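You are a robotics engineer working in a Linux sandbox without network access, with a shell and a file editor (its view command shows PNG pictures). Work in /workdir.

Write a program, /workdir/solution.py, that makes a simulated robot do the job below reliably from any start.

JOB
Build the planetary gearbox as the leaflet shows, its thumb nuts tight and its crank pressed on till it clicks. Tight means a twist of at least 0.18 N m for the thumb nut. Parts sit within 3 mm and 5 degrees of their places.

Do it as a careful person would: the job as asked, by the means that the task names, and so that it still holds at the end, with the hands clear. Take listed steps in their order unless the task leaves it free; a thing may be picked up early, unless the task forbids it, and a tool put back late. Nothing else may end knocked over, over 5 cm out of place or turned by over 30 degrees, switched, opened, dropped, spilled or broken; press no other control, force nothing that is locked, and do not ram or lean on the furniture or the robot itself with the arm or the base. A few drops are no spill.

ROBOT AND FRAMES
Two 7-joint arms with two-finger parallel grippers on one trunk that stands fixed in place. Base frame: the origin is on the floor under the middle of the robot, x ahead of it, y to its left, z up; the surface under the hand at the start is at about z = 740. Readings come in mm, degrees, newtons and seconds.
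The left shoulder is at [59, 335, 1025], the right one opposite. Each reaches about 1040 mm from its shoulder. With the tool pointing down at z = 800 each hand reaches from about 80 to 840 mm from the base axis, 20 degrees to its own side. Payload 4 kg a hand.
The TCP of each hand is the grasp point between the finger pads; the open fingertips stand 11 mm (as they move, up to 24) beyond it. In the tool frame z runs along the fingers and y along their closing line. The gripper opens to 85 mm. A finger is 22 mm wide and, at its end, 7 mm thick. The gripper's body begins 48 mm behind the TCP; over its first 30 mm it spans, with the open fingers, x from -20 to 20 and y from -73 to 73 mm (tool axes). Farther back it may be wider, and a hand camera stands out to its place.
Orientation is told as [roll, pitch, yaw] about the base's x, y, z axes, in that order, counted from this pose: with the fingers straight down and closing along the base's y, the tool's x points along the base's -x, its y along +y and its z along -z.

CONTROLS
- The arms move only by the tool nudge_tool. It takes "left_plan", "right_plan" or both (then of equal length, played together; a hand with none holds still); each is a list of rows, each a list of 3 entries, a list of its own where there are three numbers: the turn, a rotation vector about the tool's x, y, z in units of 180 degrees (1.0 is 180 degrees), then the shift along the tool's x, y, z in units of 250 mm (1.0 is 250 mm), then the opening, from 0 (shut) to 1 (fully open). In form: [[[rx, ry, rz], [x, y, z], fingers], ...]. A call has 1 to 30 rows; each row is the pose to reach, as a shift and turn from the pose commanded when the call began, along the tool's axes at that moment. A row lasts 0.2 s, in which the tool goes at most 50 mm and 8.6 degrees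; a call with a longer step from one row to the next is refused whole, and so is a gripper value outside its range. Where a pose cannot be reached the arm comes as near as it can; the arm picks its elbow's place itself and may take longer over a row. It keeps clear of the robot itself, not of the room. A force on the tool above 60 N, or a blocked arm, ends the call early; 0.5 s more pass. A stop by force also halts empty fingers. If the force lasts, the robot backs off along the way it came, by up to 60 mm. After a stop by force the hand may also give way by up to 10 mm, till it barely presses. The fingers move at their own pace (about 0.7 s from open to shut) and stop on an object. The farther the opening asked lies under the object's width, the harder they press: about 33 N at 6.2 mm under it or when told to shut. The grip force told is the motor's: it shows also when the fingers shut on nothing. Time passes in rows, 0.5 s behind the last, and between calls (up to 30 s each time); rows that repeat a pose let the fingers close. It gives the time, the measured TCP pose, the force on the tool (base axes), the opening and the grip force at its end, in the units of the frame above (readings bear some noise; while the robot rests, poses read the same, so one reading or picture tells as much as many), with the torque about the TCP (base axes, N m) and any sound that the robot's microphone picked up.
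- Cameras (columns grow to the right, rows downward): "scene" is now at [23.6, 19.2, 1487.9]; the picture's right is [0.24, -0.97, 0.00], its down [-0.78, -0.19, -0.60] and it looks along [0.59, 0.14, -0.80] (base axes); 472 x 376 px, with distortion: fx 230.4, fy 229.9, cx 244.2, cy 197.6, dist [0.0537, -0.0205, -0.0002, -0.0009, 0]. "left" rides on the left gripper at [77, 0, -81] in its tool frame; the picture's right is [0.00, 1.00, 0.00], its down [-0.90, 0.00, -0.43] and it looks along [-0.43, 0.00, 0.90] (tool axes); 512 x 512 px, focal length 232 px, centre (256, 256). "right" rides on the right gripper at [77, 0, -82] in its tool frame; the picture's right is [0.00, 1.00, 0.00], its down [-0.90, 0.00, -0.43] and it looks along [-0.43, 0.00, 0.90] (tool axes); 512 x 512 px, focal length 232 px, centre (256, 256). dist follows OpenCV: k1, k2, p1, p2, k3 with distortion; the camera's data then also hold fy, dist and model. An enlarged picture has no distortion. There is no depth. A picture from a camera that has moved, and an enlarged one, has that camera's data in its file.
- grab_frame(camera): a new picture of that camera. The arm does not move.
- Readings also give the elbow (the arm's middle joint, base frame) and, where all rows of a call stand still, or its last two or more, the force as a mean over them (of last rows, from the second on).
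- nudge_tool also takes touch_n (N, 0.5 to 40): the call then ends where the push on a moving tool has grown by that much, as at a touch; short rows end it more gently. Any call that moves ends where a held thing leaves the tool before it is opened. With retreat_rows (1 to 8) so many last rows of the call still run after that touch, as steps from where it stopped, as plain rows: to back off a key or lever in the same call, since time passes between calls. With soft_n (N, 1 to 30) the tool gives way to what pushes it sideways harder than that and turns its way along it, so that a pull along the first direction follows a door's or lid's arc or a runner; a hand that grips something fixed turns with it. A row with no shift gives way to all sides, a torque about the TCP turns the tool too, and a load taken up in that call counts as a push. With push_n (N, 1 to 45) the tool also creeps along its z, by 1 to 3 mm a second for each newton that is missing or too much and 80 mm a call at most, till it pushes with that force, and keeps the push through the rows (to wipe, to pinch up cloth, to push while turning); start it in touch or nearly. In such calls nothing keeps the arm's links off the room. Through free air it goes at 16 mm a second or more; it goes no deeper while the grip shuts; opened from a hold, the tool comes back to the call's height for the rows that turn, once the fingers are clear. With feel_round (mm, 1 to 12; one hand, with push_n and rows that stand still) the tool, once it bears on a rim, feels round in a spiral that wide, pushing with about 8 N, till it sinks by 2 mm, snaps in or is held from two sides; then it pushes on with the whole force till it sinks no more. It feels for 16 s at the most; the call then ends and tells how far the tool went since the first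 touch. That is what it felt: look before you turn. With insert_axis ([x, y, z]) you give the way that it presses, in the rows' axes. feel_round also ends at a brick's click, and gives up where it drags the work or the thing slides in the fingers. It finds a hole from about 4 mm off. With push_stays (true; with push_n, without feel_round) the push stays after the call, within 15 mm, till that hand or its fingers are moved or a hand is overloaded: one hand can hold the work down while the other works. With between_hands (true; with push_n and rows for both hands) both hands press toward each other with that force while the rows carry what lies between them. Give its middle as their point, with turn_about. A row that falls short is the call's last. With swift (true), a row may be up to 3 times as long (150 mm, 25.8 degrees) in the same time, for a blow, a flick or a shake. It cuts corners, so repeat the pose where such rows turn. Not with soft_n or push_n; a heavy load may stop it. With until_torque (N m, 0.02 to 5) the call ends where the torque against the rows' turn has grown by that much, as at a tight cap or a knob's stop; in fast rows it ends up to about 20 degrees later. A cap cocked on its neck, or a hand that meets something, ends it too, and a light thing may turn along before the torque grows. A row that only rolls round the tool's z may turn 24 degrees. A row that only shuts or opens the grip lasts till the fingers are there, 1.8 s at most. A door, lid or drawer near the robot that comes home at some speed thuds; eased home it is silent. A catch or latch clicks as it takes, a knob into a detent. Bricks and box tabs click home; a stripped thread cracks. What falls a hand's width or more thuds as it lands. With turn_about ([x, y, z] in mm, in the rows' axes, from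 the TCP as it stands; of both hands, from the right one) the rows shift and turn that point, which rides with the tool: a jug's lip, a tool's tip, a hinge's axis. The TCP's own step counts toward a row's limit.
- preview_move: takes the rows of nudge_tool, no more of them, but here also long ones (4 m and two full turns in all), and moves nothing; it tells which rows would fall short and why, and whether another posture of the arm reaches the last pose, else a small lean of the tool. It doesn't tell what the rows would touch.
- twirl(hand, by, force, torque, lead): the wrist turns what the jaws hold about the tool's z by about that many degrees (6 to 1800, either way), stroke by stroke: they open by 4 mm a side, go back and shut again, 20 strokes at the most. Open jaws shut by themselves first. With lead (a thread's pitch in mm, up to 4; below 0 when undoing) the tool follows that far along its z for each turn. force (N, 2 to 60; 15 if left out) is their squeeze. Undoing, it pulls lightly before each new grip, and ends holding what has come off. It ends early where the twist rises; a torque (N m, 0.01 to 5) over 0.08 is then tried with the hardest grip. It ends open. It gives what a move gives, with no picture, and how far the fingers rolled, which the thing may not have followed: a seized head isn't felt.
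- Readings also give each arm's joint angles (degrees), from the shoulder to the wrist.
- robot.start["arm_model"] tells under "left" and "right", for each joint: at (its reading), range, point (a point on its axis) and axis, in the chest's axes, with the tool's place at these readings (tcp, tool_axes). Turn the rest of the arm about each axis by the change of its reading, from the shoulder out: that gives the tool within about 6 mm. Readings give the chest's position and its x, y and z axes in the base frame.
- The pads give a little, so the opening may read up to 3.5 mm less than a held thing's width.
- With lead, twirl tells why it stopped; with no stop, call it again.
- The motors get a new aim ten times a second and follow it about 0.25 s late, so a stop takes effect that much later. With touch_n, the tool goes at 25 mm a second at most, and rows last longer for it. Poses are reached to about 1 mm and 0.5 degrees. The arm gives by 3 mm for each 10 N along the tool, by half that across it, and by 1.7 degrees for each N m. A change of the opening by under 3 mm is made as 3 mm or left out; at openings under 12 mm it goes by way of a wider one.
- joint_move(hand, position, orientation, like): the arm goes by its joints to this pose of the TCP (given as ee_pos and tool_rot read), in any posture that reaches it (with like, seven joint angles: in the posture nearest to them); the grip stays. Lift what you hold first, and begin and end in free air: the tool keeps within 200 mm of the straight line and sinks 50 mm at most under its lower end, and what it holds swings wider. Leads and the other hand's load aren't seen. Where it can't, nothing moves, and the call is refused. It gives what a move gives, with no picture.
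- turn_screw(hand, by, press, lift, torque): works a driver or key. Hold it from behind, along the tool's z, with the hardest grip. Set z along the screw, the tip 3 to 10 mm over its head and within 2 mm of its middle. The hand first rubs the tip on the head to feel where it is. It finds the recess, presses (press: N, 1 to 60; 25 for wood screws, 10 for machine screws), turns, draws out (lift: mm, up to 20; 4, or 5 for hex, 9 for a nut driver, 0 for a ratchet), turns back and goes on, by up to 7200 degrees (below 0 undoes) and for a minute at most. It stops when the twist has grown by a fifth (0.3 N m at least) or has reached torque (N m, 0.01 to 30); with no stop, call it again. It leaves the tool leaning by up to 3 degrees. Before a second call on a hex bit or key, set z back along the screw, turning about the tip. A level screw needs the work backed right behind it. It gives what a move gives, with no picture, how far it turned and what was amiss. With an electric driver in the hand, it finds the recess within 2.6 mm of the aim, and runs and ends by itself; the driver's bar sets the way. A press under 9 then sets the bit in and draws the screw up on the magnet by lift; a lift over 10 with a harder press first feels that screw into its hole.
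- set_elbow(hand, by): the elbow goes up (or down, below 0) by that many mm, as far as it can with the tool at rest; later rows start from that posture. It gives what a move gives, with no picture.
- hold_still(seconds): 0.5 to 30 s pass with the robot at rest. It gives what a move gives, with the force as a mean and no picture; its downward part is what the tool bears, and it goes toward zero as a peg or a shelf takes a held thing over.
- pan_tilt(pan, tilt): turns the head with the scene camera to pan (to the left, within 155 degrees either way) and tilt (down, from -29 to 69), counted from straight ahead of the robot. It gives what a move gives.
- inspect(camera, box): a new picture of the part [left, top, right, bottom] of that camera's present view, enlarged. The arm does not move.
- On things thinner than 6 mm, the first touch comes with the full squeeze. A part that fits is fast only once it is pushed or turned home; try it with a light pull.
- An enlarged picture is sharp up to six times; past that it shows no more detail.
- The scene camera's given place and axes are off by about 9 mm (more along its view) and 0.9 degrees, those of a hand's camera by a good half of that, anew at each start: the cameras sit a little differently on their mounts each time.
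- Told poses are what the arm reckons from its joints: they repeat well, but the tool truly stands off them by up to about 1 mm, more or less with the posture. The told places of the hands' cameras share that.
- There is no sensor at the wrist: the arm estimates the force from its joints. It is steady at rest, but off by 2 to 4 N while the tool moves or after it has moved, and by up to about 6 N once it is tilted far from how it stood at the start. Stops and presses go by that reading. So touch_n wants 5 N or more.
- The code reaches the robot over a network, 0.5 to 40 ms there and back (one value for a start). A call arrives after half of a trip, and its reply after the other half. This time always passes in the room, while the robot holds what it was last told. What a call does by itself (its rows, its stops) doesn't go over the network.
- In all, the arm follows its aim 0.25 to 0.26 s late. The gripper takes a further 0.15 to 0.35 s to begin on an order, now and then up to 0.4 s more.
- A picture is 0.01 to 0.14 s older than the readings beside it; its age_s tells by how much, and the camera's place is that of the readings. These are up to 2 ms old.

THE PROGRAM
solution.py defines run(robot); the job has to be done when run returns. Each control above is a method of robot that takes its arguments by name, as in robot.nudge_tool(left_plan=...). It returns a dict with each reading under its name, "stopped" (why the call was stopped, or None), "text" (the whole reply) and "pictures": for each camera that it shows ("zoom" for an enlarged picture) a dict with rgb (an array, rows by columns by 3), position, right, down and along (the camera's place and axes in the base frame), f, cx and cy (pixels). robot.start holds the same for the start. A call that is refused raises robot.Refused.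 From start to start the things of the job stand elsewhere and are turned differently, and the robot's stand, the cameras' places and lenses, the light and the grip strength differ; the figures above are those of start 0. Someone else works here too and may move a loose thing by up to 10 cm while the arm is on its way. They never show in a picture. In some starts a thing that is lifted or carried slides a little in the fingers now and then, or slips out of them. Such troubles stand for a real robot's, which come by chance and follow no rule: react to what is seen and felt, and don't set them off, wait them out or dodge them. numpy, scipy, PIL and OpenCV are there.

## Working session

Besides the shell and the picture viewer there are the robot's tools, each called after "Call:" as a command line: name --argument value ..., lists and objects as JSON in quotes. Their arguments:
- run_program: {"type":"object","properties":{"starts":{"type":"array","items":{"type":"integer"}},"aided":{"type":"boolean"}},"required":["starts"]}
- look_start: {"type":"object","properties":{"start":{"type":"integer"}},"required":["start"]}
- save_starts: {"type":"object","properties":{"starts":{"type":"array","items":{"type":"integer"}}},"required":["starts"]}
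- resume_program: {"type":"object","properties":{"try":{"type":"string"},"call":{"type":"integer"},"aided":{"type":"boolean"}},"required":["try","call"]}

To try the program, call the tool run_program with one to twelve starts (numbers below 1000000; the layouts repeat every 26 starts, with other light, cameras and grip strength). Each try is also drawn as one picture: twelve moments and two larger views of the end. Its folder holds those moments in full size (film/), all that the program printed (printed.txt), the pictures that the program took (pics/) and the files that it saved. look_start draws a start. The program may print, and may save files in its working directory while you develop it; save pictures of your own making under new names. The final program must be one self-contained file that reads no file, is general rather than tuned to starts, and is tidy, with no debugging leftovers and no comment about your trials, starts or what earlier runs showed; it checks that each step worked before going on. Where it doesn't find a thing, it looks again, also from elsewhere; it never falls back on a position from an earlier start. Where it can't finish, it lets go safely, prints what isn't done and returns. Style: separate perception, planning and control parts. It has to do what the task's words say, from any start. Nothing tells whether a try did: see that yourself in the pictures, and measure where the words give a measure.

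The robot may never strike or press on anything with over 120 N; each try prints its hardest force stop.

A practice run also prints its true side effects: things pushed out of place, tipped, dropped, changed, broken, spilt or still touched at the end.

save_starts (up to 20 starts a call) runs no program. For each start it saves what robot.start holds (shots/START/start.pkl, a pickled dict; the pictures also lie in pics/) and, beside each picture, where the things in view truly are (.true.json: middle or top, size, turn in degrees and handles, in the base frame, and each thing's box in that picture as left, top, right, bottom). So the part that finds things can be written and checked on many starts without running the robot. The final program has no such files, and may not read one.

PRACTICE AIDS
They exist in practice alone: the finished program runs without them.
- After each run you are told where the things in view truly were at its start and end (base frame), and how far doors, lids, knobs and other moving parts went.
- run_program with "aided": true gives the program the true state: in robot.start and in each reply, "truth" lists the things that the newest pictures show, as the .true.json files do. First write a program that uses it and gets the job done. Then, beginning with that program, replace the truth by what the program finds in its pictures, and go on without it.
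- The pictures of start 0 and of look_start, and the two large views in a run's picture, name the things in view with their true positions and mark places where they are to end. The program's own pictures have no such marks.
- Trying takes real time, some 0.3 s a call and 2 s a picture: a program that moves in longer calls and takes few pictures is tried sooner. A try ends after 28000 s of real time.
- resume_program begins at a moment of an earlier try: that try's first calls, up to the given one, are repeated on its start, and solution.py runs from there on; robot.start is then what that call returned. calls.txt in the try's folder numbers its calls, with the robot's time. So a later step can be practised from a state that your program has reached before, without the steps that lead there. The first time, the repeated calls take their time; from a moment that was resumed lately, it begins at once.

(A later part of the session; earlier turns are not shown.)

```bash
cd /workdir && cat src/h_job.py
```

```text
# ======================================================================================
# Control: getting about, looking, taking and setting down
# ======================================================================================

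STATIONS = ((420, -210), (720, -210), (570, -50), (400, 130), (570, 130), (740, 130), (570, 290), (720, 450), (420, 450))
FURTHER_STATIONS = ((350, -60), (570, -340), (820, -100), (790, 290), (570, 570), (350, 300))
STAGING = np.array([410.0, 60.0])


class Unfinished(Exception):
    """The job cannot go on."""


class Hands:
    """Both arms at the bench."""

    def __init__(self, robot):
        self.left, self.right = self.arms = Arm(robot, "left"), Arm(robot, "right")
        self.bench = Bench()
        self.working = self.left

    # ---- getting about ----

    def rise(self, arm):
        """Lifts a hand to cruising height."""
        if arm.lowest < CRUISE_Z - 5:
            arm.go(arm.pose.raised(CRUISE_Z - arm.lowest))
            self.check_hold(arm)

    def travel(self, arm, goal):
        """Takes a hand to a goal at cruising height, with the other arm out of the way."""
        if arm is not self.working:
            self.travel(self.working, self.working.rest)
            self.working = arm
        if arm.is_at(goal, 0.1, 0.1):
            return
        self.rise(arm)
        if arm.is_contorted and not arm.load and goal is not arm.rest:
            self.travel(arm, arm.rest)
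            arm.unwind(arm.rest)
        for _ in range(2):
            way = [arm.pose, *plan_route(self.bench, arm, goal)]
            stopped = arm.follow(way[1:])
            self.check_hold(arm)
            passed = min(range(len(way)), key=lambda row: math.dist(way[row].p, arm.pose.p) + angle_between(way[row].R, arm.pose.R))
            if not stopped and arm.is_at(goal, 40, 8):
                stopped = arm.go(goal)
            if not stopped and arm.is_at(goal):
                return self.check_hold(arm)
            arm.move(*way[passed::-1])
            self.check_hold(arm)
            if stopped:
                raise Setback(f"the {arm.side} arm was stopped on its way: {stopped}")
            arm.move(arm.pose.raised(max(TABLE_Z + 230 - arm.pose.p[2], 0)))
            arm.unwind(arm.rest)
        arm.missed.append(goal)
        raise Setback(f"the {arm.side} arm fell short of its goal")

    def check_hold(self, arm):
        if arm.load and arm.width < arm.held_width - 4:
            load, arm.load = arm.load, None
            raise Setback(f"the {load.kind.name} slipped out of the fingers", arm.pose.p)

    # ---- looking ----

    def look_over(self, spots, height=370.0):
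        """Wide pictures from above the spots, each by the arm that is nearer."""
        views = []
        for spot in spots:
            point = np.array([spot[0], spot[1], TABLE_Z])
            for arm in sorted(self.arms, key=lambda arm: level_distance(point, arm.shoulder)):
                tool = plan_view(self.bench, arm, point, height)
                if tool:
                    self.rise(arm)
                    arm.opening = arm.FULL_OPENING
                    self.travel(arm, tool)
                    views.append(arm.overview(point))
                    break
        return views

    def calibrate(self, arm):
        """Finds where the camera sits on the hand, by seeing one part from many sides."""
        for thing, tools in itertools.islice(plan_calibration(self.bench, arm), 5):
            sightings = []
            for tool in tools:
                self.travel(arm, tool)
                picture = arm.picture_of(thing.points, 16)
                pose, _ = settle(thing.kind, thing.pose, picture, 14, turns=4)
                pose, support = fit_pose(thing.kind.shape, pose, [picture], (2, 2, 8, 0, 0, 3 if thing.kind.period else 0), 2.0)
                if support > 0.55:
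                    sightings.append((arm.pose, picture.camera.local(pose.apply(UP * thing.kind.height))))
            if len(sightings) >= 6:
                mount, miss = calibrate_mount(arm, sightings, TABLE_Z + thing.kind.height)
                if miss < 0.6:
                    arm.mount = mount
                    return
        raise Unfinished(f"the {arm.side} camera could not be checked against a part")

    def survey(self):
        for arm in self.arms:
            arm.unwind(arm.rest)
        views = self.look_over(STATIONS)
        self.bench.take_in(views)
        for arm in self.arms:
            self.calibrate(arm)
        self.bench = Bench()
        self.bench.take_in(views)
        for spots, height in ((FURTHER_STATIONS, 370), (STATIONS, 430)):
            if self.bench.gearbox is None:
                self.bench.take_in(self.look_over(spots, height))
        if self.bench.gearbox is None:
            raise Unfinished("the base was not found")

    def locate(self, arm, thing):
        """Sees closely where a loose part is."""
        others = [other.solid for other in self.bench.everything
                  if other is not thing and level_distance(other.middle, thing.middle) < other.kind.radius + thing.kind.radius + 40]
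        picture = arm.picture_of(thing.points, 8)
        pose, support = settle(thing.kind, thing.pose, picture, 6, 8 if thing.pose.lean < 10 else 16, others)
        other_way = turned_over(thing.kind, pose, picture, others)
        if other_way:
            thing.pose = other_way
            raise Setback(f"the {thing.kind.name} lies the other way round")
        if support < 0.48:
            self.bench.things.remove(thing)
            raise Setback(f"the {thing.kind.name} is not where it was", thing.middle)
        thing.pose, thing.rating = pose, 1.0

    def locate_load(self, arm, others=()):
        """Sees how the held part sits in the fingers; returns how far (mm) it has shifted there."""
        load = arm.load
        expected = arm.pose @ load.pose
        picture = arm.picture_of(expected.apply(load.kind.shape.points), 7)
        pose, support = fit_held(load.kind, expected, picture, others)
        if support < 0.45:
            raise Setback(f"the {load.kind.name} is not seen in the fingers")
        shift = np.linalg.norm(pose.apply(load.kind.shape.points) - expected.apply(load.kind.shape.points), axis=1).max()
        load.pose = arm.pose.inverse() @ (with_hexagon_right(pose, picture) if load.kind is SUN else pose)
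        return float(shift)

    def locate_gearbox(self, arm, others=()):
        gearbox = self.bench.gearbox
        picture = arm.picture_of(gearbox.points[gearbox.points[:, 2] > TABLE_Z + PLATE_TOP + 1], 20)
        if arm.load:
            others = [*others, (arm.load.kind.shape, arm.pose @ arm.load.pose)]
        if not gearbox.refit(picture, others):
            raise Setback("the gearbox is not where it was", gearbox.middle)

    # ---- handling ----

    def close_on(self, arm, thing, grasp):
        """Comes down from over a thing that was just seen, and pinches it."""
        tool = thing.pose @ grasp.tool
        if self.bench.room_for_hand([tool], grasp.opening, without=thing) < grasp.room_needed - 0.9:
            raise Setback(f"there is no room to take the {thing.kind.name} this way")
        if not arm.move(tool.raised(0.75 * (arm.pose.p[2] - tool.p[2])), tool.raised(6), step=10.0, touch_n=8):
            arm.feel_toward(tool)
        if not arm.is_at(tool, 2.5):
            raise Setback(f"the fingers met something at the {thing.kind.name}", thing.middle)
        arm.set_fingers(0.0)
        if not -3.5 < arm.width - grasp.width < 2.5:
            arm.set_fingers(max(grasp.opening, arm.width + 6))
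            raise Setback(f"the fingers missed the {thing.kind.name}", thing.middle)

    def take(self, arm, thing, grasp):
        self.rise(arm)
        arm.opening = grasp.opening
        self.travel(arm, hover_for(thing.pose @ grasp.tool, thing.points[:, 2].min()))
        self.locate(arm, thing)
        self.close_on(arm, thing, grasp)
        held = arm.pose.inverse() @ thing.pose
        held.p[1] = grasp.tool.inverse().p[1]
        arm.load, arm.held_width = Thing(thing.kind, held), arm.width
        self.bench.things.remove(thing)
        self.rise(arm)

    def let_go(self, arm, opening):
        arm.load = None
        arm.set_fingers(opening)
        arm.go(hover_for(arm.pose, arm.lowest - 4))

    def set_down(self, arm, pose):
        """Puts the held part on the table."""
        load = arm.load
        self.travel(arm, hover_for(pose @ load.pose.inverse(), TABLE_Z))
        with contextlib.suppress(Setback):
            self.locate_load(arm)
        tool = pose @ load.pose.inverse()
        if not arm.move(tool.raised(68), tool.raised(8), step=10.0, touch_n=8):
            arm.feel_toward(tool.raised(-3.5), 6)
        self.check_hold(arm)
        released = arm.pose @ load.pose
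        if arm.lowest > TABLE_Z + 6:
            self.bench.obstacles.block(released.apply(load.kind.shape.points))
            raise Setback(f"something lies where the {load.kind.name} was to be set down", released.p)
        self.let_go(arm, arm.held_width + 12)
        middle = released.apply(load.kind.shape.middle)
        self.bench.things.append(Thing(load.kind, load.kind.resting(load.kind.at_rest(pose.R), middle)))

    def free_hand(self, arm):
        """Puts whatever a hand holds on a free spot, the way up that it is nearest to; failing that, down where it is."""
        for _ in range(3):
            if arm.load is None:
                return
            try:
                self.rise(arm)
                thing = Thing(arm.load.kind, arm.pose @ arm.load.pose)
                grasp = Grasp(arm.load.pose.inverse(), arm.held_width)
                pose = plan_setting_down(self.bench, arm, thing, grasp, thing.kind.at_rest(thing.pose.R), STAGING)
                if pose:
                    self.set_down(arm, pose)
            except Setback as setback:
                print(setback)
        if arm.load:
            arm.feel_toward(arm.pose.raised(TABLE_Z - 3 - arm.lowest), 6)
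            self.let_go(arm, arm.held_width + 7)

    def carry(self, thing, plan):
        """Follows a plan that moves a loose part; False if there is none."""
        if plan:
            arm, grasp, pose = plan
            self.take(arm, thing, grasp)
            self.set_down(arm, pose)
        return bool(plan)

    def fetch(self, thing):
        """Brings a part a step nearer to standing in easy reach, or clears the way to it; False if neither can be done."""
        bench, arms = self.bench, self.arms
        return thing.pose.lean > 10 and self.carry(thing, plan_righting(bench, arms, thing, STAGING)) \
            or self.carry(thing, plan_fetching(bench, arms, thing, STAGING)) \
            or any(self.carry(other, plan_fetching(bench, arms, other, STAGING, thing)) for other in parts_in_way(bench, arms, thing)) \
            or self.carry(thing, plan_fetching(bench, arms, thing, STAGING, snug=True))


# ======================================================================================
# The job
# ======================================================================================

NUT_TORQUE, TIGHT_ENOUGH = 0.3, 0.22
ATTEMPTS = 9


class Builder(Hands):
    """Follows the leaflet. The left hand assembles; the right one fetches what lies on its side."""

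    def bring_base_near(self):
        """Slides the base a little toward the left shoulder, if a post is at the end of the arm's reach."""
        arm, gearbox = self.left, self.bench.gearbox
        pull = plan_pull(self.bench, arm)
        if pull is None:
            return
        shift, in_way = pull
        for thing in in_way:
            if not self.fetch(thing):
                raise Setback(f"the {thing.kind.name} is in the base's way", thing.middle)
        grasps = (ranked_grasps(self.bench, arm, gearbox, grasps_of(gearbox, [grip])) for grip in BASE.grips)
        grasp = next((ranked[0][1] for ranked in grasps if ranked), None)
        if grasp is None:
            return
        arm.opening = grasp.opening
        self.travel(arm, hover_for(gearbox.pose @ grasp.tool, TABLE_Z + 20))
        self.locate_gearbox(arm)
        self.close_on(arm, gearbox, grasp)
        before = arm.pose
        arm.move(before.shifted(shift), step=3.0, touch_n=25)
        self.let_go(arm, grasp.opening)
        gearbox.pose = gearbox.pose.shifted((arm.pose.p - before.p) * [1, 1, 0])
        self.bench.take_in(self.look_over([gearbox.middle]))

    def make_ready(self, step):
        """A part for the step, and a grasp with which the left hand can take it and seat it."""
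        for _ in range(5):
            things = sorted(self.bench.loose(step.kind), key=lambda thing: level_distance(thing.middle, self.left.shoulder))
            things = self.bench.strays(step.kind) or [thing for thing in things if thing.rating > 0.45] or things
            if not things:
                raise Setback(f"no {step.kind.name} is in sight")
            for thing in things:
                grasp = plan_direct(self.bench, self.left, thing, step)
                if grasp:
                    return thing, grasp
            if not any(self.fetch(thing) for thing in things):
                sides = [thing.middle + [0, side, 0] for thing in things for side in (0, 60, -60)]
                raise Setback(f"there is no way to take the {step.kind.name}", *sides)
        raise Setback(f"the {step.kind.name} could not be made ready")

    def see_hexagon(self):
        """Sees how the sun's hexagon is turned, while the hand is still empty."""
        arm, gearbox = self.left, self.bench.gearbox
        for view in plan_close_views(self.bench, arm, gearbox.pose.p):
            self.travel(arm, view)
            self.locate_gearbox(arm)
            sun = gearbox.pose @ gearbox.parts(SUN)[0].pose
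            angle, support = fit_hexagon(sun, arm.picture_of(sun.apply(SUN_HEXAGON.points), 10))
            if support > 0.45:
                gearbox.turn_parts(gearbox.parts(SUN), angle)
                return

    def aim(self, step, patient):
        """Brings the held part over its seat and looks at both; returns the tool pose that seats it."""
        arm, gearbox = self.left, self.bench.gearbox
        grasp = Grasp(arm.load.pose.inverse(), arm.held_width)
        pose, _ = best_seating(self.bench, arm, grasp, step, gearbox.seat_for(step))
        self.travel(arm, hover_for(pose @ grasp.tool, pose.p[2]))
        if self.locate_load(arm) > 2.5 and patient:
            raise Setback(f"the {step.kind.name} has slid in the fingers")
        self.locate_gearbox(arm)
        pose = nearest_like(step.kind, gearbox.seat_for(step), (arm.pose @ arm.load.pose).yaw)
        if step.kind is SUN:
            pose, _ = best_seating(self.bench, arm, Grasp(arm.load.pose.inverse(), arm.held_width), step, pose)
        return pose @ arm.load.pose.inverse()

    def lower(self, step, tool):
        """Lowers the held part along its pin, feeling its way; True once it is down."""
        arm = self.left
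        axis = (tool @ arm.load.pose).p
        arm.go(tool.raised(max(arm.pose.p[2] - tool.p[2], step.travel + 12)))
        arm.move(tool.raised(step.travel + 9), tool.raised(step.travel + 3.5), step=10.0, touch_n=8)
        for force, twist in ((8, 0), (11, 0), (11, 1), (11, -1), (14, 0)):
            self.check_hold(arm)
            turned = tool.turned(turn(UP, twist * step.wiggle), axis)
            arm.feel_toward(turned.raised(step.short - force / 2 + 2.5), force)
            self.check_hold(arm)
            above = arm.pose.p[2] - tool.p[2]
            if above > max(step.travel - 2, step.short + 1.6) and force > 8:
                arm.push(10, feel_round=3.5)
                above = arm.pose.p[2] - tool.p[2]
            if above < step.short + 1.6:
                self.check_hold(arm)
                return True
            if above < step.travel - 2:
                tool = tool.shifted((arm.pose.p - turned.p) * [1, 1, 0])
        return False

    def seat(self, step, patient):
        """Puts the held part on its seat, and sees that it is there before the fingers open."""
        arm, gearbox = self.left, self.bench.gearbox
        for _ in range(2):
            if self.lower(step, self.aim(step, patient)):
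                self.locate_load(arm, [gearbox.solid])
                self.locate_gearbox(arm)
                held, seat = arm.pose @ arm.load.pose, gearbox.seat_for(step)
                if held.p[2] - seat.p[2] < step.short + 3 and level_distance(held.p, seat.p) < 3:
                    return
            self.rise(arm)
        raise Setback(f"the {step.kind.name} does not go onto its seat", gearbox.middle)

    def turn_crank_home(self):
        """Turns the held crank, and the gears with it, to stand as the leaflet shows."""
        arm, gearbox = self.left, self.bench.gearbox
        crank = arm.pose @ arm.load.pose
        before = arm.pose
        goal = before.turned(turn(UP, wrap(gearbox.pose.yaw - crank.yaw)), crank.p)
        arm.follow(straight_way(arm, before, goal, turn_step=3.0), until_torque=0.6)
        gearbox.crank(rotation_vector(arm.pose.R @ before.R.T)[2])

    def tighten(self):
        """Runs the held nut down its post; True if the twist rose high enough."""
        arm, twist = self.left, 0.0
        arm.load = None
        for _ in range(6):
            twist = arm.twirl(40 if twist else 1800, NUT_TORQUE)
            if twist >= TIGHT_ENOUGH:
                return True
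        return False

    def see_on_seat(self, step, views=()):
        """Looks, from several sides if need be, for a part on its pin; True if it is there.

        It then counts as fitted if it sits right, and as loose if it has to be seated anew.
        """
        arm, gearbox = self.left, self.bench.gearbox
        for view in [*views, *plan_close_views(self.bench, arm, gearbox.seat_for(step).p)]:
            self.travel(arm, view)
            self.locate_gearbox(arm, [(step.kind.shape, gearbox.seat_for(step))])
            seat = gearbox.seat_for(step)
            picture = arm.picture_of(seat.apply(step.kind.shape.points), 14)
            seen, support = fit_on_pin(step.kind, seat, step.travel, picture, [gearbox.solid])
            if support > 0.55:
                out_of_mesh = step.kind is PLANET and abs(wrap(seen.yaw - seat.yaw, PLANET.period)) > 5
                if seen.p[2] - seat.p[2] > 2.2 or seen.lean > 4 or out_of_mesh:
                    self.bench.things.append(Thing(step.kind, seen))
                else:
                    gearbox.put(step, gearbox.pose.inverse() @ Pose.upright(seat.p, seen.yaw))
                return True
        return False

    def look_for_stray(self, kind):
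        """Looks from several sides for a part that has fallen on or against the gearbox."""
        arm, gearbox, pictures = self.left, self.bench.gearbox, []
        arm.opening = arm.FULL_OPENING
        for view in plan_close_views(self.bench, arm, gearbox.middle, 45 + kind.radius):
            self.travel(arm, view)
            picture = arm.picture_of(gearbox.points, 15 + 1.3 * kind.radius)
            gearbox.refit(picture, [])
            pictures.append((picture, gearbox.pose))
        for picture, seen in pictures:
            picture.tool = gearbox.pose @ seen.inverse() @ picture.tool
        known = [thing.solid for thing in self.bench.everything if level_distance(thing.middle, gearbox.middle) < 220 and thing.rating > 0.5]
        stray = pictures and StraySearch(kind, [picture for picture, _ in pictures], known).find(gearbox.middle)
        if stray:
            self.bench.things = [thing for thing in self.bench.things if not self.bench.same_place(thing, stray)] + [stray]

    def press_crank(self):
        """Presses the crank's hub with the shut fingertips till it clicks."""
        arm, gearbox = self.left, self.bench.gearbox
        axes = min((attitude(gearbox.pose.yaw + side) for side in (90, -90)), key=lambda axes: comfort(arm, Pose(gearbox.middle, axes)))
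        home = UP * (CRANK_HOME + CRANK_CAP + fingertip(0))
        arm.opening = 0.0
        self.travel(arm, Pose(gearbox.pose.apply(home), axes).raised(35))
        self.locate_gearbox(arm)
        tool = Pose(gearbox.pose.apply(home), axes)
        arm.move(tool.raised(30), tool.raised(7), step=10.0, touch_n=8)
        arm.feel_toward(tool.raised(-2), 6)
        for force in (18, 26, 32, 38, 44):
            if not self.has_clicked and arm.is_at(tool, 5):
                arm.push(force)
        arm.go(tool.raised(30))
        if not self.has_clicked:
            raise Setback("the crank did not click", gearbox.middle)

    @property
    def has_clicked(self):
        return any("snap" in sound or "click" in sound for sound in self.left.sounds)

    def fit(self, step, patient):
        arm = self.left
        self.bring_base_near()
        if step.kind is CRANK:
            self.see_hexagon()
        thing, grasp = self.make_ready(step)
        self.take(arm, thing, grasp)
        arm.sounds.clear()
        self.seat(step, patient)
        if step.kind is CRANK:
            self.turn_crank_home()
        tight = step.kind is not NUT or self.tighten()
        self.let_go(arm, max(grasp.release, arm.width))
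        if not self.see_on_seat(step, [arm.pose]):
            raise Setback(f"the {step.kind.name} is not on its seat", self.bench.gearbox.middle)
        if step not in self.bench.gearbox.fitted:
            raise Setback(f"the {step.kind.name} does not sit right")
        if not tight:
            raise Unfinished(f"{step.label} did not get tight")

    def recover(self, step, setback):
        """Frees the hands, and looks again till the step's parts are known once more."""
        bench = self.bench
        for arm in self.arms:
            self.free_hand(arm)
        if setback.places:
            bench.take_in(self.look_over(setback.places))
        for stray in bench.strays(step.kind):
            bench.things.remove(stray)
        if bench.lacks(step.kind) and step not in bench.gearbox.fitted and not self.see_on_seat(step):
            self.look_for_stray(step.kind)
        for spots in (STATIONS, FURTHER_STATIONS):
            if bench.lacks(step.kind):
                bench.take_in(self.look_over(spots))

    def persist(self, step, action, done):
        """Tries an action again and again, recovering from each setback, till it is done."""
        setback = None
        for attempt in range(ATTEMPTS):
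            try:
                if setback:
                    self.recover(step, setback)
                if not done():
                    action(attempt)
                if done():
                    return
            except Setback as trouble:
                setback = trouble
                print(f"{step.label}: {setback}")
        raise Unfinished(f"{step.label}: {setback}")

    def build(self):
        self.survey()
        fitted = self.bench.gearbox.fitted
        for step in LEAFLET:
            self.persist(step, lambda attempt: self.fit(step, patient=attempt < 3), lambda: step in fitted)
        self.persist(LEAFLET[-1], lambda attempt: self.press_crank(), lambda: self.has_clicked)

    def withdraw(self):
        for arm in self.arms:
            self.free_hand(arm)
        with contextlib.suppress(Setback):
            self.travel(self.working, self.working.rest)


def run(robot):
    builder = Builder(robot)
    try:
        builder.build()
        print("The gearbox is built.")
    except (Unfinished, Setback) as reason:
        fitted = builder.bench.gearbox.fitted if builder.bench.gearbox else ()
        missing = [step.label for step in LEAFLET if step not in fitted] or ["pressing the crank home"]
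        print(f"Stopped, because {reason}. Not done: {', '.join(missing)}.")
    builder.withdraw()
```

```bash
cd /workdir && cat src/f_plan.py
```

```text
# ======================================================================================
# Planning: what lies where, what an arm can reach, grasps and routes
# ======================================================================================

UPPER_ARM, FOREARM = 420.7, 314.4
CRUISE_Z = TABLE_Z + 86.0
ROOM_ENOUGH = 7.0
EASY_REACH, LONGEST_PULL = 688.0, 42.0
TOPPLES = 35.0


def elbow_and_wrist(shoulder, tool):
    """Where the arm's joints are for a tool pose, with the elbow up."""
    wrist = tool.apply([0, 0, -WRIST_LENGTH])
    stretch = float(np.linalg.norm(wrist - shoulder))
    along = (wrist - shoulder) / stretch
    upward = UP - along * along[2]
    ahead = (UPPER_ARM ** 2 - FOREARM ** 2 + stretch ** 2) / (2 * stretch)
    return shoulder + along * ahead + upward / np.linalg.norm(upward) * math.sqrt(max(UPPER_ARM ** 2 - ahead ** 2, 0)), wrist


def wrist_state(shoulder, tool):
    """The wrist's distance from the shoulder, its bend, and its roll from mid-range."""
    elbow, wrist = elbow_and_wrist(shoulder, tool)
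    forearm = (wrist - elbow) @ tool.R
    return math.dist(wrist, shoulder), math.degrees(math.atan2(math.hypot(*forearm[:2]), forearm[2])), bearing_of(forearm)


def reaches(arm, tool, slack=0.0):
    """Whether an arm reaches a pose with ease, and clear of the trunk and the other arm."""
    stretch, bend, roll = wrist_state(arm.shoulder, tool)
    elbow, wrist = elbow_and_wrist(arm.shoulder, tool)
    return 290 - 2 * slack <= stretch <= 724 + slack and 15 - slack / 2 <= bend <= 110 + slack and abs(roll) <= 152 + slack \
        and math.hypot(*elbow[:2]) > 190 - 3 * slack and wrist[1] * np.sign(arm.shoulder[1]) > -170 - 5 * slack \
        and not any(math.dist(tool.p, missed.p) < 40 and angle_between(tool.R, missed.R) < 25 for missed in arm.missed)


def can_follow(arm, way):
    """Whether all of a way is in reach, with no flip of the wrist."""
    rolls = [wrist_state(arm.shoulder, pose)[2] for pose in way]
    return all(reaches(arm, pose, slack=8) for pose in way) and np.abs(np.diff(rolls)).max(initial=0) < 25


def straight_way(arm, start, goal, step=44.0, turn_step=7.5):
    """Poses on the straight way to a goal, rolling the wrist through the middle of its range."""
    (facing, tilt), (end_facing, end_tilt) = split_attitude(start.R), split_attitude(goal.R)
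    swing = wrap(end_facing - facing)
    roll = wrist_state(arm.shoulder, goal)[2] - wrist_state(arm.shoulder, start)[2]
    swing += 360 * round((roll - swing) / 360)
    count = math.ceil(max(np.linalg.norm(goal.p - start.p) / step, math.hypot(swing, *(end_tilt - tilt)) / turn_step, 1))
    return [Pose(start.p + share * (goal.p - start.p), attitude(facing + share * swing, tilt + share * (end_tilt - tilt)))
            for share in np.arange(1, count + 1) / count]


class Gearbox(Thing):
    """The base with the parts that are on it so far; their poses are in the base's frame."""

    def __init__(self, pose):
        self.fitted = {}
        super().__init__(self.as_kind(), pose)

    def as_kind(self):
        members = [(BASE.shape, Pose())] + [thing.solid for thing in self.fitted.values()]
        return Kind("gearbox", Group(members), "grey", 360, BASE.grips)

    def put(self, step, pose):
        self.fitted[step] = Thing(step.kind, pose)
        self.kind = self.as_kind()

    def turn_of(self, kind):
        """How far the carrier or the sun stands turned from how the leaflet shows it."""
        return next((wrap(thing.pose.yaw, kind.period) for thing in self.parts(kind)), 0.0)

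    def seat_for(self, step):
        """Where a step's part belongs, as the carrier and the gears stand now."""
        seat, carrier = step.seat, self.turn_of(CARRIER)
        if step.kind in (BUSH, PLANET):
            seat = Pose.upright(turn(UP, carrier) @ seat.p, seat.yaw - 2 * carrier)
        elif step.kind is SUN:
            strays = [wrap(thing.pose.yaw - fitted.seat.yaw + 2 * carrier, PLANET.period)
                      for fitted, thing in self.fitted.items() if thing.kind is PLANET]
            seat = Pose.upright(seat.p, 4 * carrier - np.mean(strays))
        elif step.kind is CRANK:
            seat = Pose.upright(seat.p, 4 * carrier + wrap(self.turn_of(SUN) - 4 * carrier, SUN.period))
        return self.pose @ seat

    def refit(self, picture, others):
        """Sees where the gearbox stands and how its carrier is turned; False if it isn't there."""
        shape = self.kind.shape
        for reach, turns, enough in ((4, 1.5, 0.52), (14, 7.5, 0.46)):
            pose, _ = search_pose(shape, self.pose, picture, shift_grid(reach, 0.6 + reach / 20), steps_within(turns, 1.5), others)
            pose, support = fit_pose(shape, pose, [picture], (2, 2, 1, 0.15, 0.15, 2), 1.2, others, about=UP * 40)
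            if support > enough:
                self.pose = Pose.upright(pose.apply(UP * 40) - UP * 40, pose.yaw)
                turning = self.parts(CARRIER, BUSH, PLANET)
                if turning:
                    still = [(thing.kind.shape, pose @ thing.pose) for thing in self.fitted.values() if thing not in turning]
                    group, cover = Group(thing.solid for thing in turning), [(BASE.shape, pose), *still, *others]
                    self.turn_parts(turning, fit_carrier(group, pose, picture, cover))
                return True
        return False

    def parts(self, *kinds):
        return [thing for thing in self.fitted.values() if thing.kind in kinds]

    def turn_parts(self, things, angle):
        """Notes that some parts have turned about the shaft."""
        for thing in things:
            thing.pose = Pose.upright((0, 0, 0), angle) @ thing.pose
        self.kind = self.as_kind()

    def crank(self, angle):
        """Notes that the sun has been turned; the planets roll round it in the ring."""
        for planet in self.parts(PLANET):
            planet.pose = planet.pose.turned(turn(UP, -0.75 * angle))
        self.turn_parts(self.parts(CARRIER, BUSH, PLANET), angle / 4)
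        self.turn_parts(self.parts(SUN), angle)


class Bench:
    """All that is known of the table: loose parts, the gearbox and the obstacles."""

    def __init__(self):
        self.things, self.gearbox, self.obstacles = [], None, ObstacleMap()

    @property
    def everything(self):
        return self.things + [self.gearbox] * (self.gearbox is not None)

    def take_in(self, overviews):
        """Adds what the pictures show. Of two sightings of one place, the better one stands."""
        kinds = [self.gearbox.kind if kind is BASE and self.gearbox else kind for kind in KINDS]
        sightings = sorted((thing for view in overviews for thing in view.parts(kinds)), key=lambda thing: -thing.rating)
        kept = []
        for thing in sightings:
            if not any(self.same_place(thing, other) for other in kept) \
                    and (thing.rating > 0.6 or not any(view.rules_out(thing) for view in overviews)):
                kept.append(thing)
        bases = [thing for thing in kept if thing.kind.colours == BASE.colours and thing.rating > 0.5]
        if bases:
            self.gearbox = self.gearbox or Gearbox(bases[0].pose)
            self.gearbox.pose = bases[0].pose
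        loose = [thing for thing in kept if thing.kind.colours != BASE.colours and not self.is_on_base(thing.middle)]
        self.things = loose + [old for old in self.things if not any(self.same_place(old, thing) for thing in loose)
                               and not any(view.rules_out(old) for view in overviews)]
        for view in overviews:
            self.obstacles.carve(view, [thing.solid for thing in self.everything if thing.rating > 0.5])

    @staticmethod
    def same_place(first, second):
        return level_distance(first.middle, second.middle) < 0.6 * (first.kind.radius + second.kind.radius) \
            if first.kind is second.kind else level_distance(first.middle, second.middle) < 12

    def is_on_base(self, point):
        return self.gearbox is not None and BASE.shape.distance(self.gearbox.pose.local([[*point[:2], TABLE_Z + 5]]))[0] < 0

    def strays(self, kind):
        """The loose parts of a kind that lie on or against the gearbox."""
        shape, pose = self.gearbox.solid
        return [thing for thing in self.things if thing.kind is kind and shape.distance(pose.local(thing.points)).min() < 5]

    def loose(self, kind):
        """The best seen parts of a kind, as many as are still to be fitted."""
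        return sorted((thing for thing in self.things if thing.kind is kind), key=lambda thing: -thing.rating)[:self.needed(kind)]

    def needed(self, kind):
        return sum(step.kind is kind and step not in self.gearbox.fitted for step in LEAFLET)

    def lacks(self, kind):
        return sum(thing.rating > 0.45 for thing in self.loose(kind)) < self.needed(kind)

    def holding_only(self, thing):
        """The bench as it would be with just one loose part on it."""
        bench = copy.copy(self)
        bench.things = [thing]
        return bench

    def room(self, points, without=None):
        """The distance from the points to all but the table top and one thing, up to what is enough."""
        room = min(self.obstacles.room(points) - 2, ROOM_ENOUGH)
        for thing in self.everything:
            shape = thing.kind.shape
            near = points[((points - thing.middle) ** 2).sum(1) < (shape.radius + ROOM_ENOUGH) ** 2]
            if thing is not without and len(near):
                room = min(room, float(shape.distance(thing.pose.local(near)).min()))
        return room

    def room_for_hand(self, tools, opening, without=None):
        fingers, body = hand_points(round(opening))
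        body = np.vstack([tool.apply(body) for tool in tools])
        points = np.vstack([body] + [tool.apply(fingers) for tool in tools])
        return min(self.room(points[points[:, 2] < TABLE_Z + ObstacleMap.CEILING], without), body[:, 2].min() - TABLE_Z - 6)


class Grasp:
    """The tool's pose in a part's frame, and the width between the fingers.

    A snug grasp opens the fingers no more than need be, and lets them brush past the things beside the part.
    """

    def __init__(self, tool, width, merit=0.0, snug=False):
        self.tool, self.width, self.merit = tool, width, merit
        self.opening, self.release, self.room_needed = width + (5 if snug else 12), width + 7, -1.5 if snug else 1.2


def closing_lines(grip, pose, spacing):
    """The lines, level or sloping a little, along which the fingers can close on a grip."""
    if grip.closing is None:
        first = 7.5 if abs(pose.R[2, 2]) > 0.985 else bearing_of(pose.R[2]) + 90
        lines = [heading(first + angle) for angle in np.arange(0, 360, spacing)]
    else:
        lines = [grip.closing, -grip.closing]
    return [pose.R @ line for line in lines if abs(pose.R[2] @ line) < 0.6]


def fits_round(kind, tool, width, taken, set_down):
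    """Whether the fingers keep off the rest of a part and off the table; the part may be let go from a little above it."""
    fingers = tool.apply(hand_points(round(width + 2))[0])
    at_first, at_last = ((fingers @ pose.R[2]).min() - (kind.shape.points @ pose.R[2]).min() for pose in (taken, set_down))
    return at_first > 1.3 and at_last > -4.2 and kind.shape.distance(fingers).min() > 0.3


def grasps_of(thing, grips, tilt=0.0, tumble=0.0, spacing=15.0, snug=False):
    """For each closing line the deepest grasp, or all that are snug. Deep, narrow and level grasps have more merit.

    The hand is tilted about that line, and may then tumble the part about it.
    """
    to_part, at_rest = thing.pose.inverse(), Pose(R=thing.kind.at_rest(thing.pose.R))
    for grip in grips:
        holds = itertools.product(np.linspace(grip.depth, 2.2, 4), steps_within(7.5, 2.5) if tilt else [0])
        holds = sorted(itertools.product((grip.depth, 2.5, 1), (0, -8, 8)) if snug else holds, key=lambda hold: abs(hold[1]) / 3 - hold[0])
        for line in closing_lines(grip, thing.pose, spacing):
            along = turn(line, tilt) @ (line * line[2] - UP) / math.sqrt(1 - line[2] ** 2)
            axes = np.array([np.cross(line, along), line, along]).T
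            set_down = thing.pose.turned(turn(line, tumble)) if tumble else at_rest
            for depth, offset in holds:
                tool = to_part @ Pose(thing.pose.apply(grip.point) - axes @ [offset, 0, fingertip(grip.width) - depth], axes)
                if fits_round(thing.kind, tool, grip.width, thing.pose, set_down):
                    yield Grasp(tool, grip.width, depth / 5 - grip.width / 50 - 6 * abs(line[2]), snug)
                    if not snug:
                        break


def hover_for(tool, lowest):
    """The pose over a tool pose at which a point now at the given height is at cruising height."""
    return tool.raised(max(CRUISE_Z - lowest, 25.0))


def room_to_come(bench, arm, grasp, pose, kind, opening, without=None):
    """The room that the hand has on its way down to a part in a pose; below zero if it is out of reach."""
    tool = pose @ grasp.tool
    if not (reaches(arm, tool) and reaches(arm, hover_for(tool, pose.apply(kind.shape.points)[:, 2].min()))):
        return -math.inf
    return bench.room_for_hand([tool], opening, without)


def comfort(arm, tool):
    """A small penalty for a wrist that is rolled far."""
    return abs(wrist_state(arm.shoulder, tool)[2]) / 200


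def like_poses(kind, pose):
    """The poses in which a part looks the same."""
    return [pose @ Pose.upright((0, 0, 0), angle) for angle in np.arange(0, 360, kind.period or 15)]


def nearest_like(kind, pose, yaw):
    """The pose in which a part looks the same and which is turned most nearly to a yaw."""
    return Pose.upright(pose.p, yaw + (wrap(pose.yaw - yaw, kind.period) if kind.period else 0))


def best_seating(bench, arm, grasp, step, seat):
    """Of the like poses on a seat, the one that leaves the hand most room; and that room."""
    ranked = []
    for pose in like_poses(step.kind, seat):
        tool = pose.raised(step.short) @ grasp.tool
        if reaches(arm, tool) and reaches(arm, hover_for(tool, pose.p[2] + step.short)):
            room = bench.room_for_hand([tool], grasp.release)
            ranked.append((room - comfort(arm, tool), room, pose))
    _, room, pose = max(ranked, key=lambda entry: entry[0], default=(0, -math.inf, seat))
    return pose, room


def plan_direct(bench, arm, thing, step):
    """A grasp from straight above with which a standing part can be taken and seated, or None."""
    if thing.pose.lean > 10:
        return None
    kind, ranked, at_seat = thing.kind, [], {}
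    for score, grasp in ranked_grasps(bench, arm, thing, grasps_of(thing, kind.grips)):
        alike = grasp if kind.outline_turns else round(bearing_of(grasp.tool.R[:, 1]) % (kind.period or 15))
        if alike not in at_seat:
            at_seat[alike] = best_seating(bench, arm, grasp, step, bench.gearbox.seat_for(step))[1]
        if at_seat[alike] > -5:
            ranked.append((score + 2 * at_seat[alike], grasp))
    return max(ranked, key=lambda entry: entry[0])[1] if ranked else None


def free_spots(bench, thing, near):
    """Spots of bare table with room for a part and the fingers, beginning near a point."""
    spots = [(x, y) for x in range(330, 660, 40) for y in range(-240, 560, 40)]
    reach = thing.kind.shape.radius + 32
    patch = np.c_[np.vstack([circle(r, count=24) for r in np.linspace(4, reach, 6)]), np.full(144, TABLE_Z + 5)]
    for spot in sorted(spots, key=lambda spot: level_distance(spot, near)):
        points = patch + [*spot, 0]
        if bench.obstacles.is_bare(points) and bench.room(points, without=thing) > 5:
            yield spot


def plan_setting_down(bench, arm, thing, grasp, axes, near, will_do=lambda pose: True):
    """A free pose with these axes, turned any way about the vertical, that the hand can bring a part to; or None."""
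    def cost(pose):
        _, bend, roll = wrist_state(arm.shoulder, pose @ grasp.tool)
        return level_distance(pose.p, near) / 200 + (roll / 130) ** 4 + (bend / 90) ** 4

    spots = list(itertools.islice(free_spots(bench, thing, near), 60))
    turned = [thing.kind.resting(turn(UP, yaw) @ axes, (0, 0)) for yaw in range(0, 360, 30)]
    for pose in sorted((pose.shifted([*spot, 0]) for spot in spots for pose in turned), key=cost):
        if room_to_come(bench, arm, grasp, pose, thing.kind, grasp.opening, without=thing) > 5 and will_do(pose):
            return pose
    return None


def ranked_grasps(bench, arm, thing, grasps):
    rooms = [(room_to_come(bench, arm, grasp, thing.pose, thing.kind, grasp.opening, without=thing), grasp) for grasp in grasps]
    scores = [(room + grasp.merit - comfort(arm, thing.pose @ grasp.tool), grasp) for room, grasp in rooms if room >= grasp.room_needed]
    return sorted(scores, key=lambda entry: -entry[0])


def righting_grasps(thing):
    """Grasps that turn a lying part up to stand, or an upturned one onto its side, each with the axes that it then has.

    The hand can do little more than a quarter turn; from there a part drops onto its foot by itself.
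    """
    lean, grips, found = thing.pose.lean, thing.kind.grips + thing.kind.spare_grips, {}
    turn_by = min(lean, 95) if lean < 150 else 180 - abs(next(iter(thing.kind.tumbles), 90))
    for share, sign in itertools.product((0.5, 0.42, 0.58), (1, -1)):
        for grasp in grasps_of(thing, grips, -sign * share * turn_by, sign * turn_by, spacing=30):
            axes = turn((thing.pose @ grasp.tool).R[:, 1], sign * turn_by) @ thing.pose.R
            if abs(Pose(R=axes).lean - (lean - turn_by)) < 12:
                found[grasp] = upright_axes(axes) if Pose(R=axes).lean < 10 else axes
    return found


def handiness(bench, arms, kind, axes):
    """The test of whether a part that lies as the axes tell, turned any way, is handy in a pose.

    A lying part is handy if an arm can right it, a standing one if the first arm reaches it from straight above.
    The crank has but one way to sit, so the wrist has to be free to take it from either side.
    """
    thing = Thing(kind, Pose(R=axes))
    if thing.pose.lean > TOPPLES:
        grasps = righting_grasps(thing)
        return lambda pose: any(room_to_come(bench, arm, grasp, pose, kind, grasp.opening) > 3 for arm in arms for grasp in grasps)
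    grasps = list(grasps_of(thing, CRANK.grips)) if kind is CRANK else []
    return lambda pose: level_distance(pose.apply(kind.shape.middle), arms[0].shoulder) + kind.radius < EASY_REACH \
        and all(comfort(arms[0], pose @ grasp.tool) < 0.68 for grasp in grasps)


def plan_righting(bench, arms, thing, near):
    """An arm, a grasp and a free pose that bring a lying part nearer to standing; or None."""
    grasps = righting_grasps(thing)
    for arm in arms:
        for _, grasp in ranked_grasps(bench, arm, thing, grasps)[:5]:
            axes = grasps[grasp]
            pose = plan_setting_down(bench, arm, thing, grasp, axes, near, handiness(bench, arms, thing.kind, axes))
            if pose:
                return arm, grasp, pose
    return None


def fetching_grasps(bench, arms, thing, snug=False):
    """Arms with grasps that lift a part as it lies, the best first; the hand is tilted no more than need be."""
    options, grips = [], thing.kind.grips + thing.kind.spare_grips
    for tilt, spacing in ((0, 15), (24, 15)) if snug else ((0, 15), (12, 15), (24, 7.5), (33, 3.75), (39, 3.75), (45, 3.75)):
        grasps = [grasp for sign in {tilt, -tilt} for grasp in grasps_of(thing, grips, sign, spacing=spacing, snug=snug)]
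        for arm in arms:
            options += [(room - tilt / 12, arm, grasp) for room, grasp in ranked_grasps(bench, arm, thing, grasps)[:4]]
        if options and max(option[0] for option in options) > ROOM_ENOUGH - 2 - tilt / 12:
            break
    return [(arm, grasp) for _, arm, grasp in sorted(options, key=lambda option: -option[0])]


def plan_fetching(bench, arms, thing, near, away_from=None, snug=False):
    """An arm, a grasp and a free pose that bring a part, as it lies, to where it is handy; or None."""
    axes = thing.kind.at_rest(thing.pose.R)
    is_handy = handiness(bench, arms, thing.kind, axes)

    def will_do(pose):
        return (away_from is None or level_distance(pose.p, away_from.middle) > 110) and is_handy(pose)

    for arm, grasp in fetching_grasps(bench, arms, thing, snug)[:8]:
        pose = plan_setting_down(bench, arm, thing, grasp, axes, near, will_do)
        if pose:
            return arm, grasp, pose
    return None


def parts_in_way(bench, arms, thing):
    """The loose parts that keep the hands from a part."""
    for arm, grasp in fetching_grasps(bench.holding_only(thing), arms, thing)[:3]:
        for other in bench.things:
            if other is not thing and room_to_come(bench.holding_only(other), arm, grasp, thing.pose, thing.kind, grasp.opening) < grasp.room_needed:
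                yield other


def plan_pull(bench, arm):
    """A short slide of the base that brings its posts into easy reach, and the parts in its way; or None if they are."""
    base = bench.gearbox.pose
    excess = max(level_distance(base.apply([*at, 0]), arm.shoulder) for at in around(POST_CIRCLE, POST_ANGLES)) - EASY_REACH
    if excess < 12:
        return None
    options = []
    for swing in (0, -15, 15, -30, 30):
        shift = heading(bearing_of(arm.shoulder - base.p) + swing) * min(excess / math.cos(math.radians(swing)), LONGEST_PULL)
        in_way = [thing for thing in bench.things
                  if min(BASE.shape.distance(base.shifted(shift * share).local(thing.points)).min() for share in (0.5, 1)) < 8]
        options.append((shift, in_way))
    return min(options, key=lambda option: len(option[1]))


def plan_route(bench, arm, goal):
    """Poses that lead to a goal over or round all that is known. A loaded hand goes gently."""
    def drawn_in(pose, back, rise, sideways):
        inward = (arm.shoulder - pose.p) * [1, sideways, 0]
        spare = max(level_distance(pose.p, arm.shoulder) - 380, 0)
        return pose.shifted(inward / np.linalg.norm(inward) * min(back, spare) + UP * rise)

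    def straightened(pose):
        return Pose(pose.p, attitude(wrist_state(arm.shoulder, pose)[2] - wrist_state(arm.shoulder, Pose(pose.p, attitude(0)))[2]))

    def candidates():
        yield []
        for detour in ((30, 45, 1), (120, 45, 1), (120, 45, 0), (220, 90, 1), (220, 90, 0)):
            first, last = drawn_in(arm.pose, *detour), drawn_in(goal, *detour)
            yield [first, last]
            if min(first.lean, last.lean) < 170:
                yield [first, straightened(first), straightened(last), last]
                yield [first, straightened(Pose((first.p + last.p) / 2, first.R)), last]

    best, step = None, 18.0 if arm.load else 44.0
    for stops in candidates():
        stops = [arm.pose, *stops, goal]
        way = [pose for start, end in zip(stops, stops[1:]) for pose in straight_way(arm, start, end, step)]
        room = bench.room_for_hand(way, arm.opening)
        if arm.load:
            room = min(room, bench.room(np.vstack([pose.apply(arm.load.points[::7]) for pose in way])))
        merit = room - 4 * (not can_follow(arm, way))
        if merit > 4:
            return way
        if best is None or merit > best[0] + 0.5:
            best = merit, way
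    return best[1]


def camera_over(arm, point, axes, height, offset=(0.0, 0.0)):
    """The tool pose that holds the camera at a height over a point, offset along the tool's x and y."""
    return Pose(np.asarray(point, float) + UP * height + axes[:, :2] @ offset * [1, 1, 0] - axes @ arm.mount.p, axes)


def plan_view(bench, arm, point, height):
    """A pose from which the camera sees a point from above, or None."""
    outward = bearing_of(point - arm.shoulder)
    for tilt, back in ((15, 0), (5, 0), (25, 0), (25, 70), (40, 40), (40, 130), (45, 220)):
        for facing in (0.0, outward):
            tool = camera_over(arm, point, attitude(facing, tilt_toward(facing, tilt)), height, (-back, 0))
            if reaches(arm, tool) and bench.room_for_hand([tool], arm.FULL_OPENING) > 5:
                return tool
    return None


def plan_close_views(bench, arm, point, height=40.0):
    """Poses from which an empty hand sees a point of the gearbox from three sides."""
    outward = bearing_of(point - arm.shoulder)
    tools = [Pose([*point[:2], CRUISE_Z + height], attitude(outward + swing)) for swing in (0, 110, -110)]
    return [tool for tool in tools if reaches(arm, tool) and bench.room_for_hand([tool], arm.opening) > 5]


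def plan_calibration(bench, arm):
    """Standing parts, each with poses from which to see it from many sides; round parts come first."""
    views = ((0, 200, 0, 0), (0, 190, 130, 0), (0, 320, 10, 110), (-115, 200, 20, -70), (-115, 190, 120, 0),
             (115, 200, 20, 70), (115, 190, 120, 0))
    order = (BEARING, PLANET, BUSH, SPACER, NUT, SUN, CARRIER, BRIDGE, RING)
    standing = [thing for thing in bench.things if thing.kind in order and thing.pose.lean < 5 and thing.rating > 0.45]
    for thing in sorted(standing, key=lambda thing: 60 * order.index(thing.kind) + level_distance(thing.middle, arm.shoulder)):
        outward = bearing_of(thing.middle - arm.shoulder)
        tools = [camera_over(arm, thing.pose.p, attitude(outward + swing), height, offset) for swing, height, *offset in views]
        if all(reaches(arm, tool) for tool in tools) and bench.room_for_hand(tools, arm.FULL_OPENING) > 5:
            yield thing, tools
```

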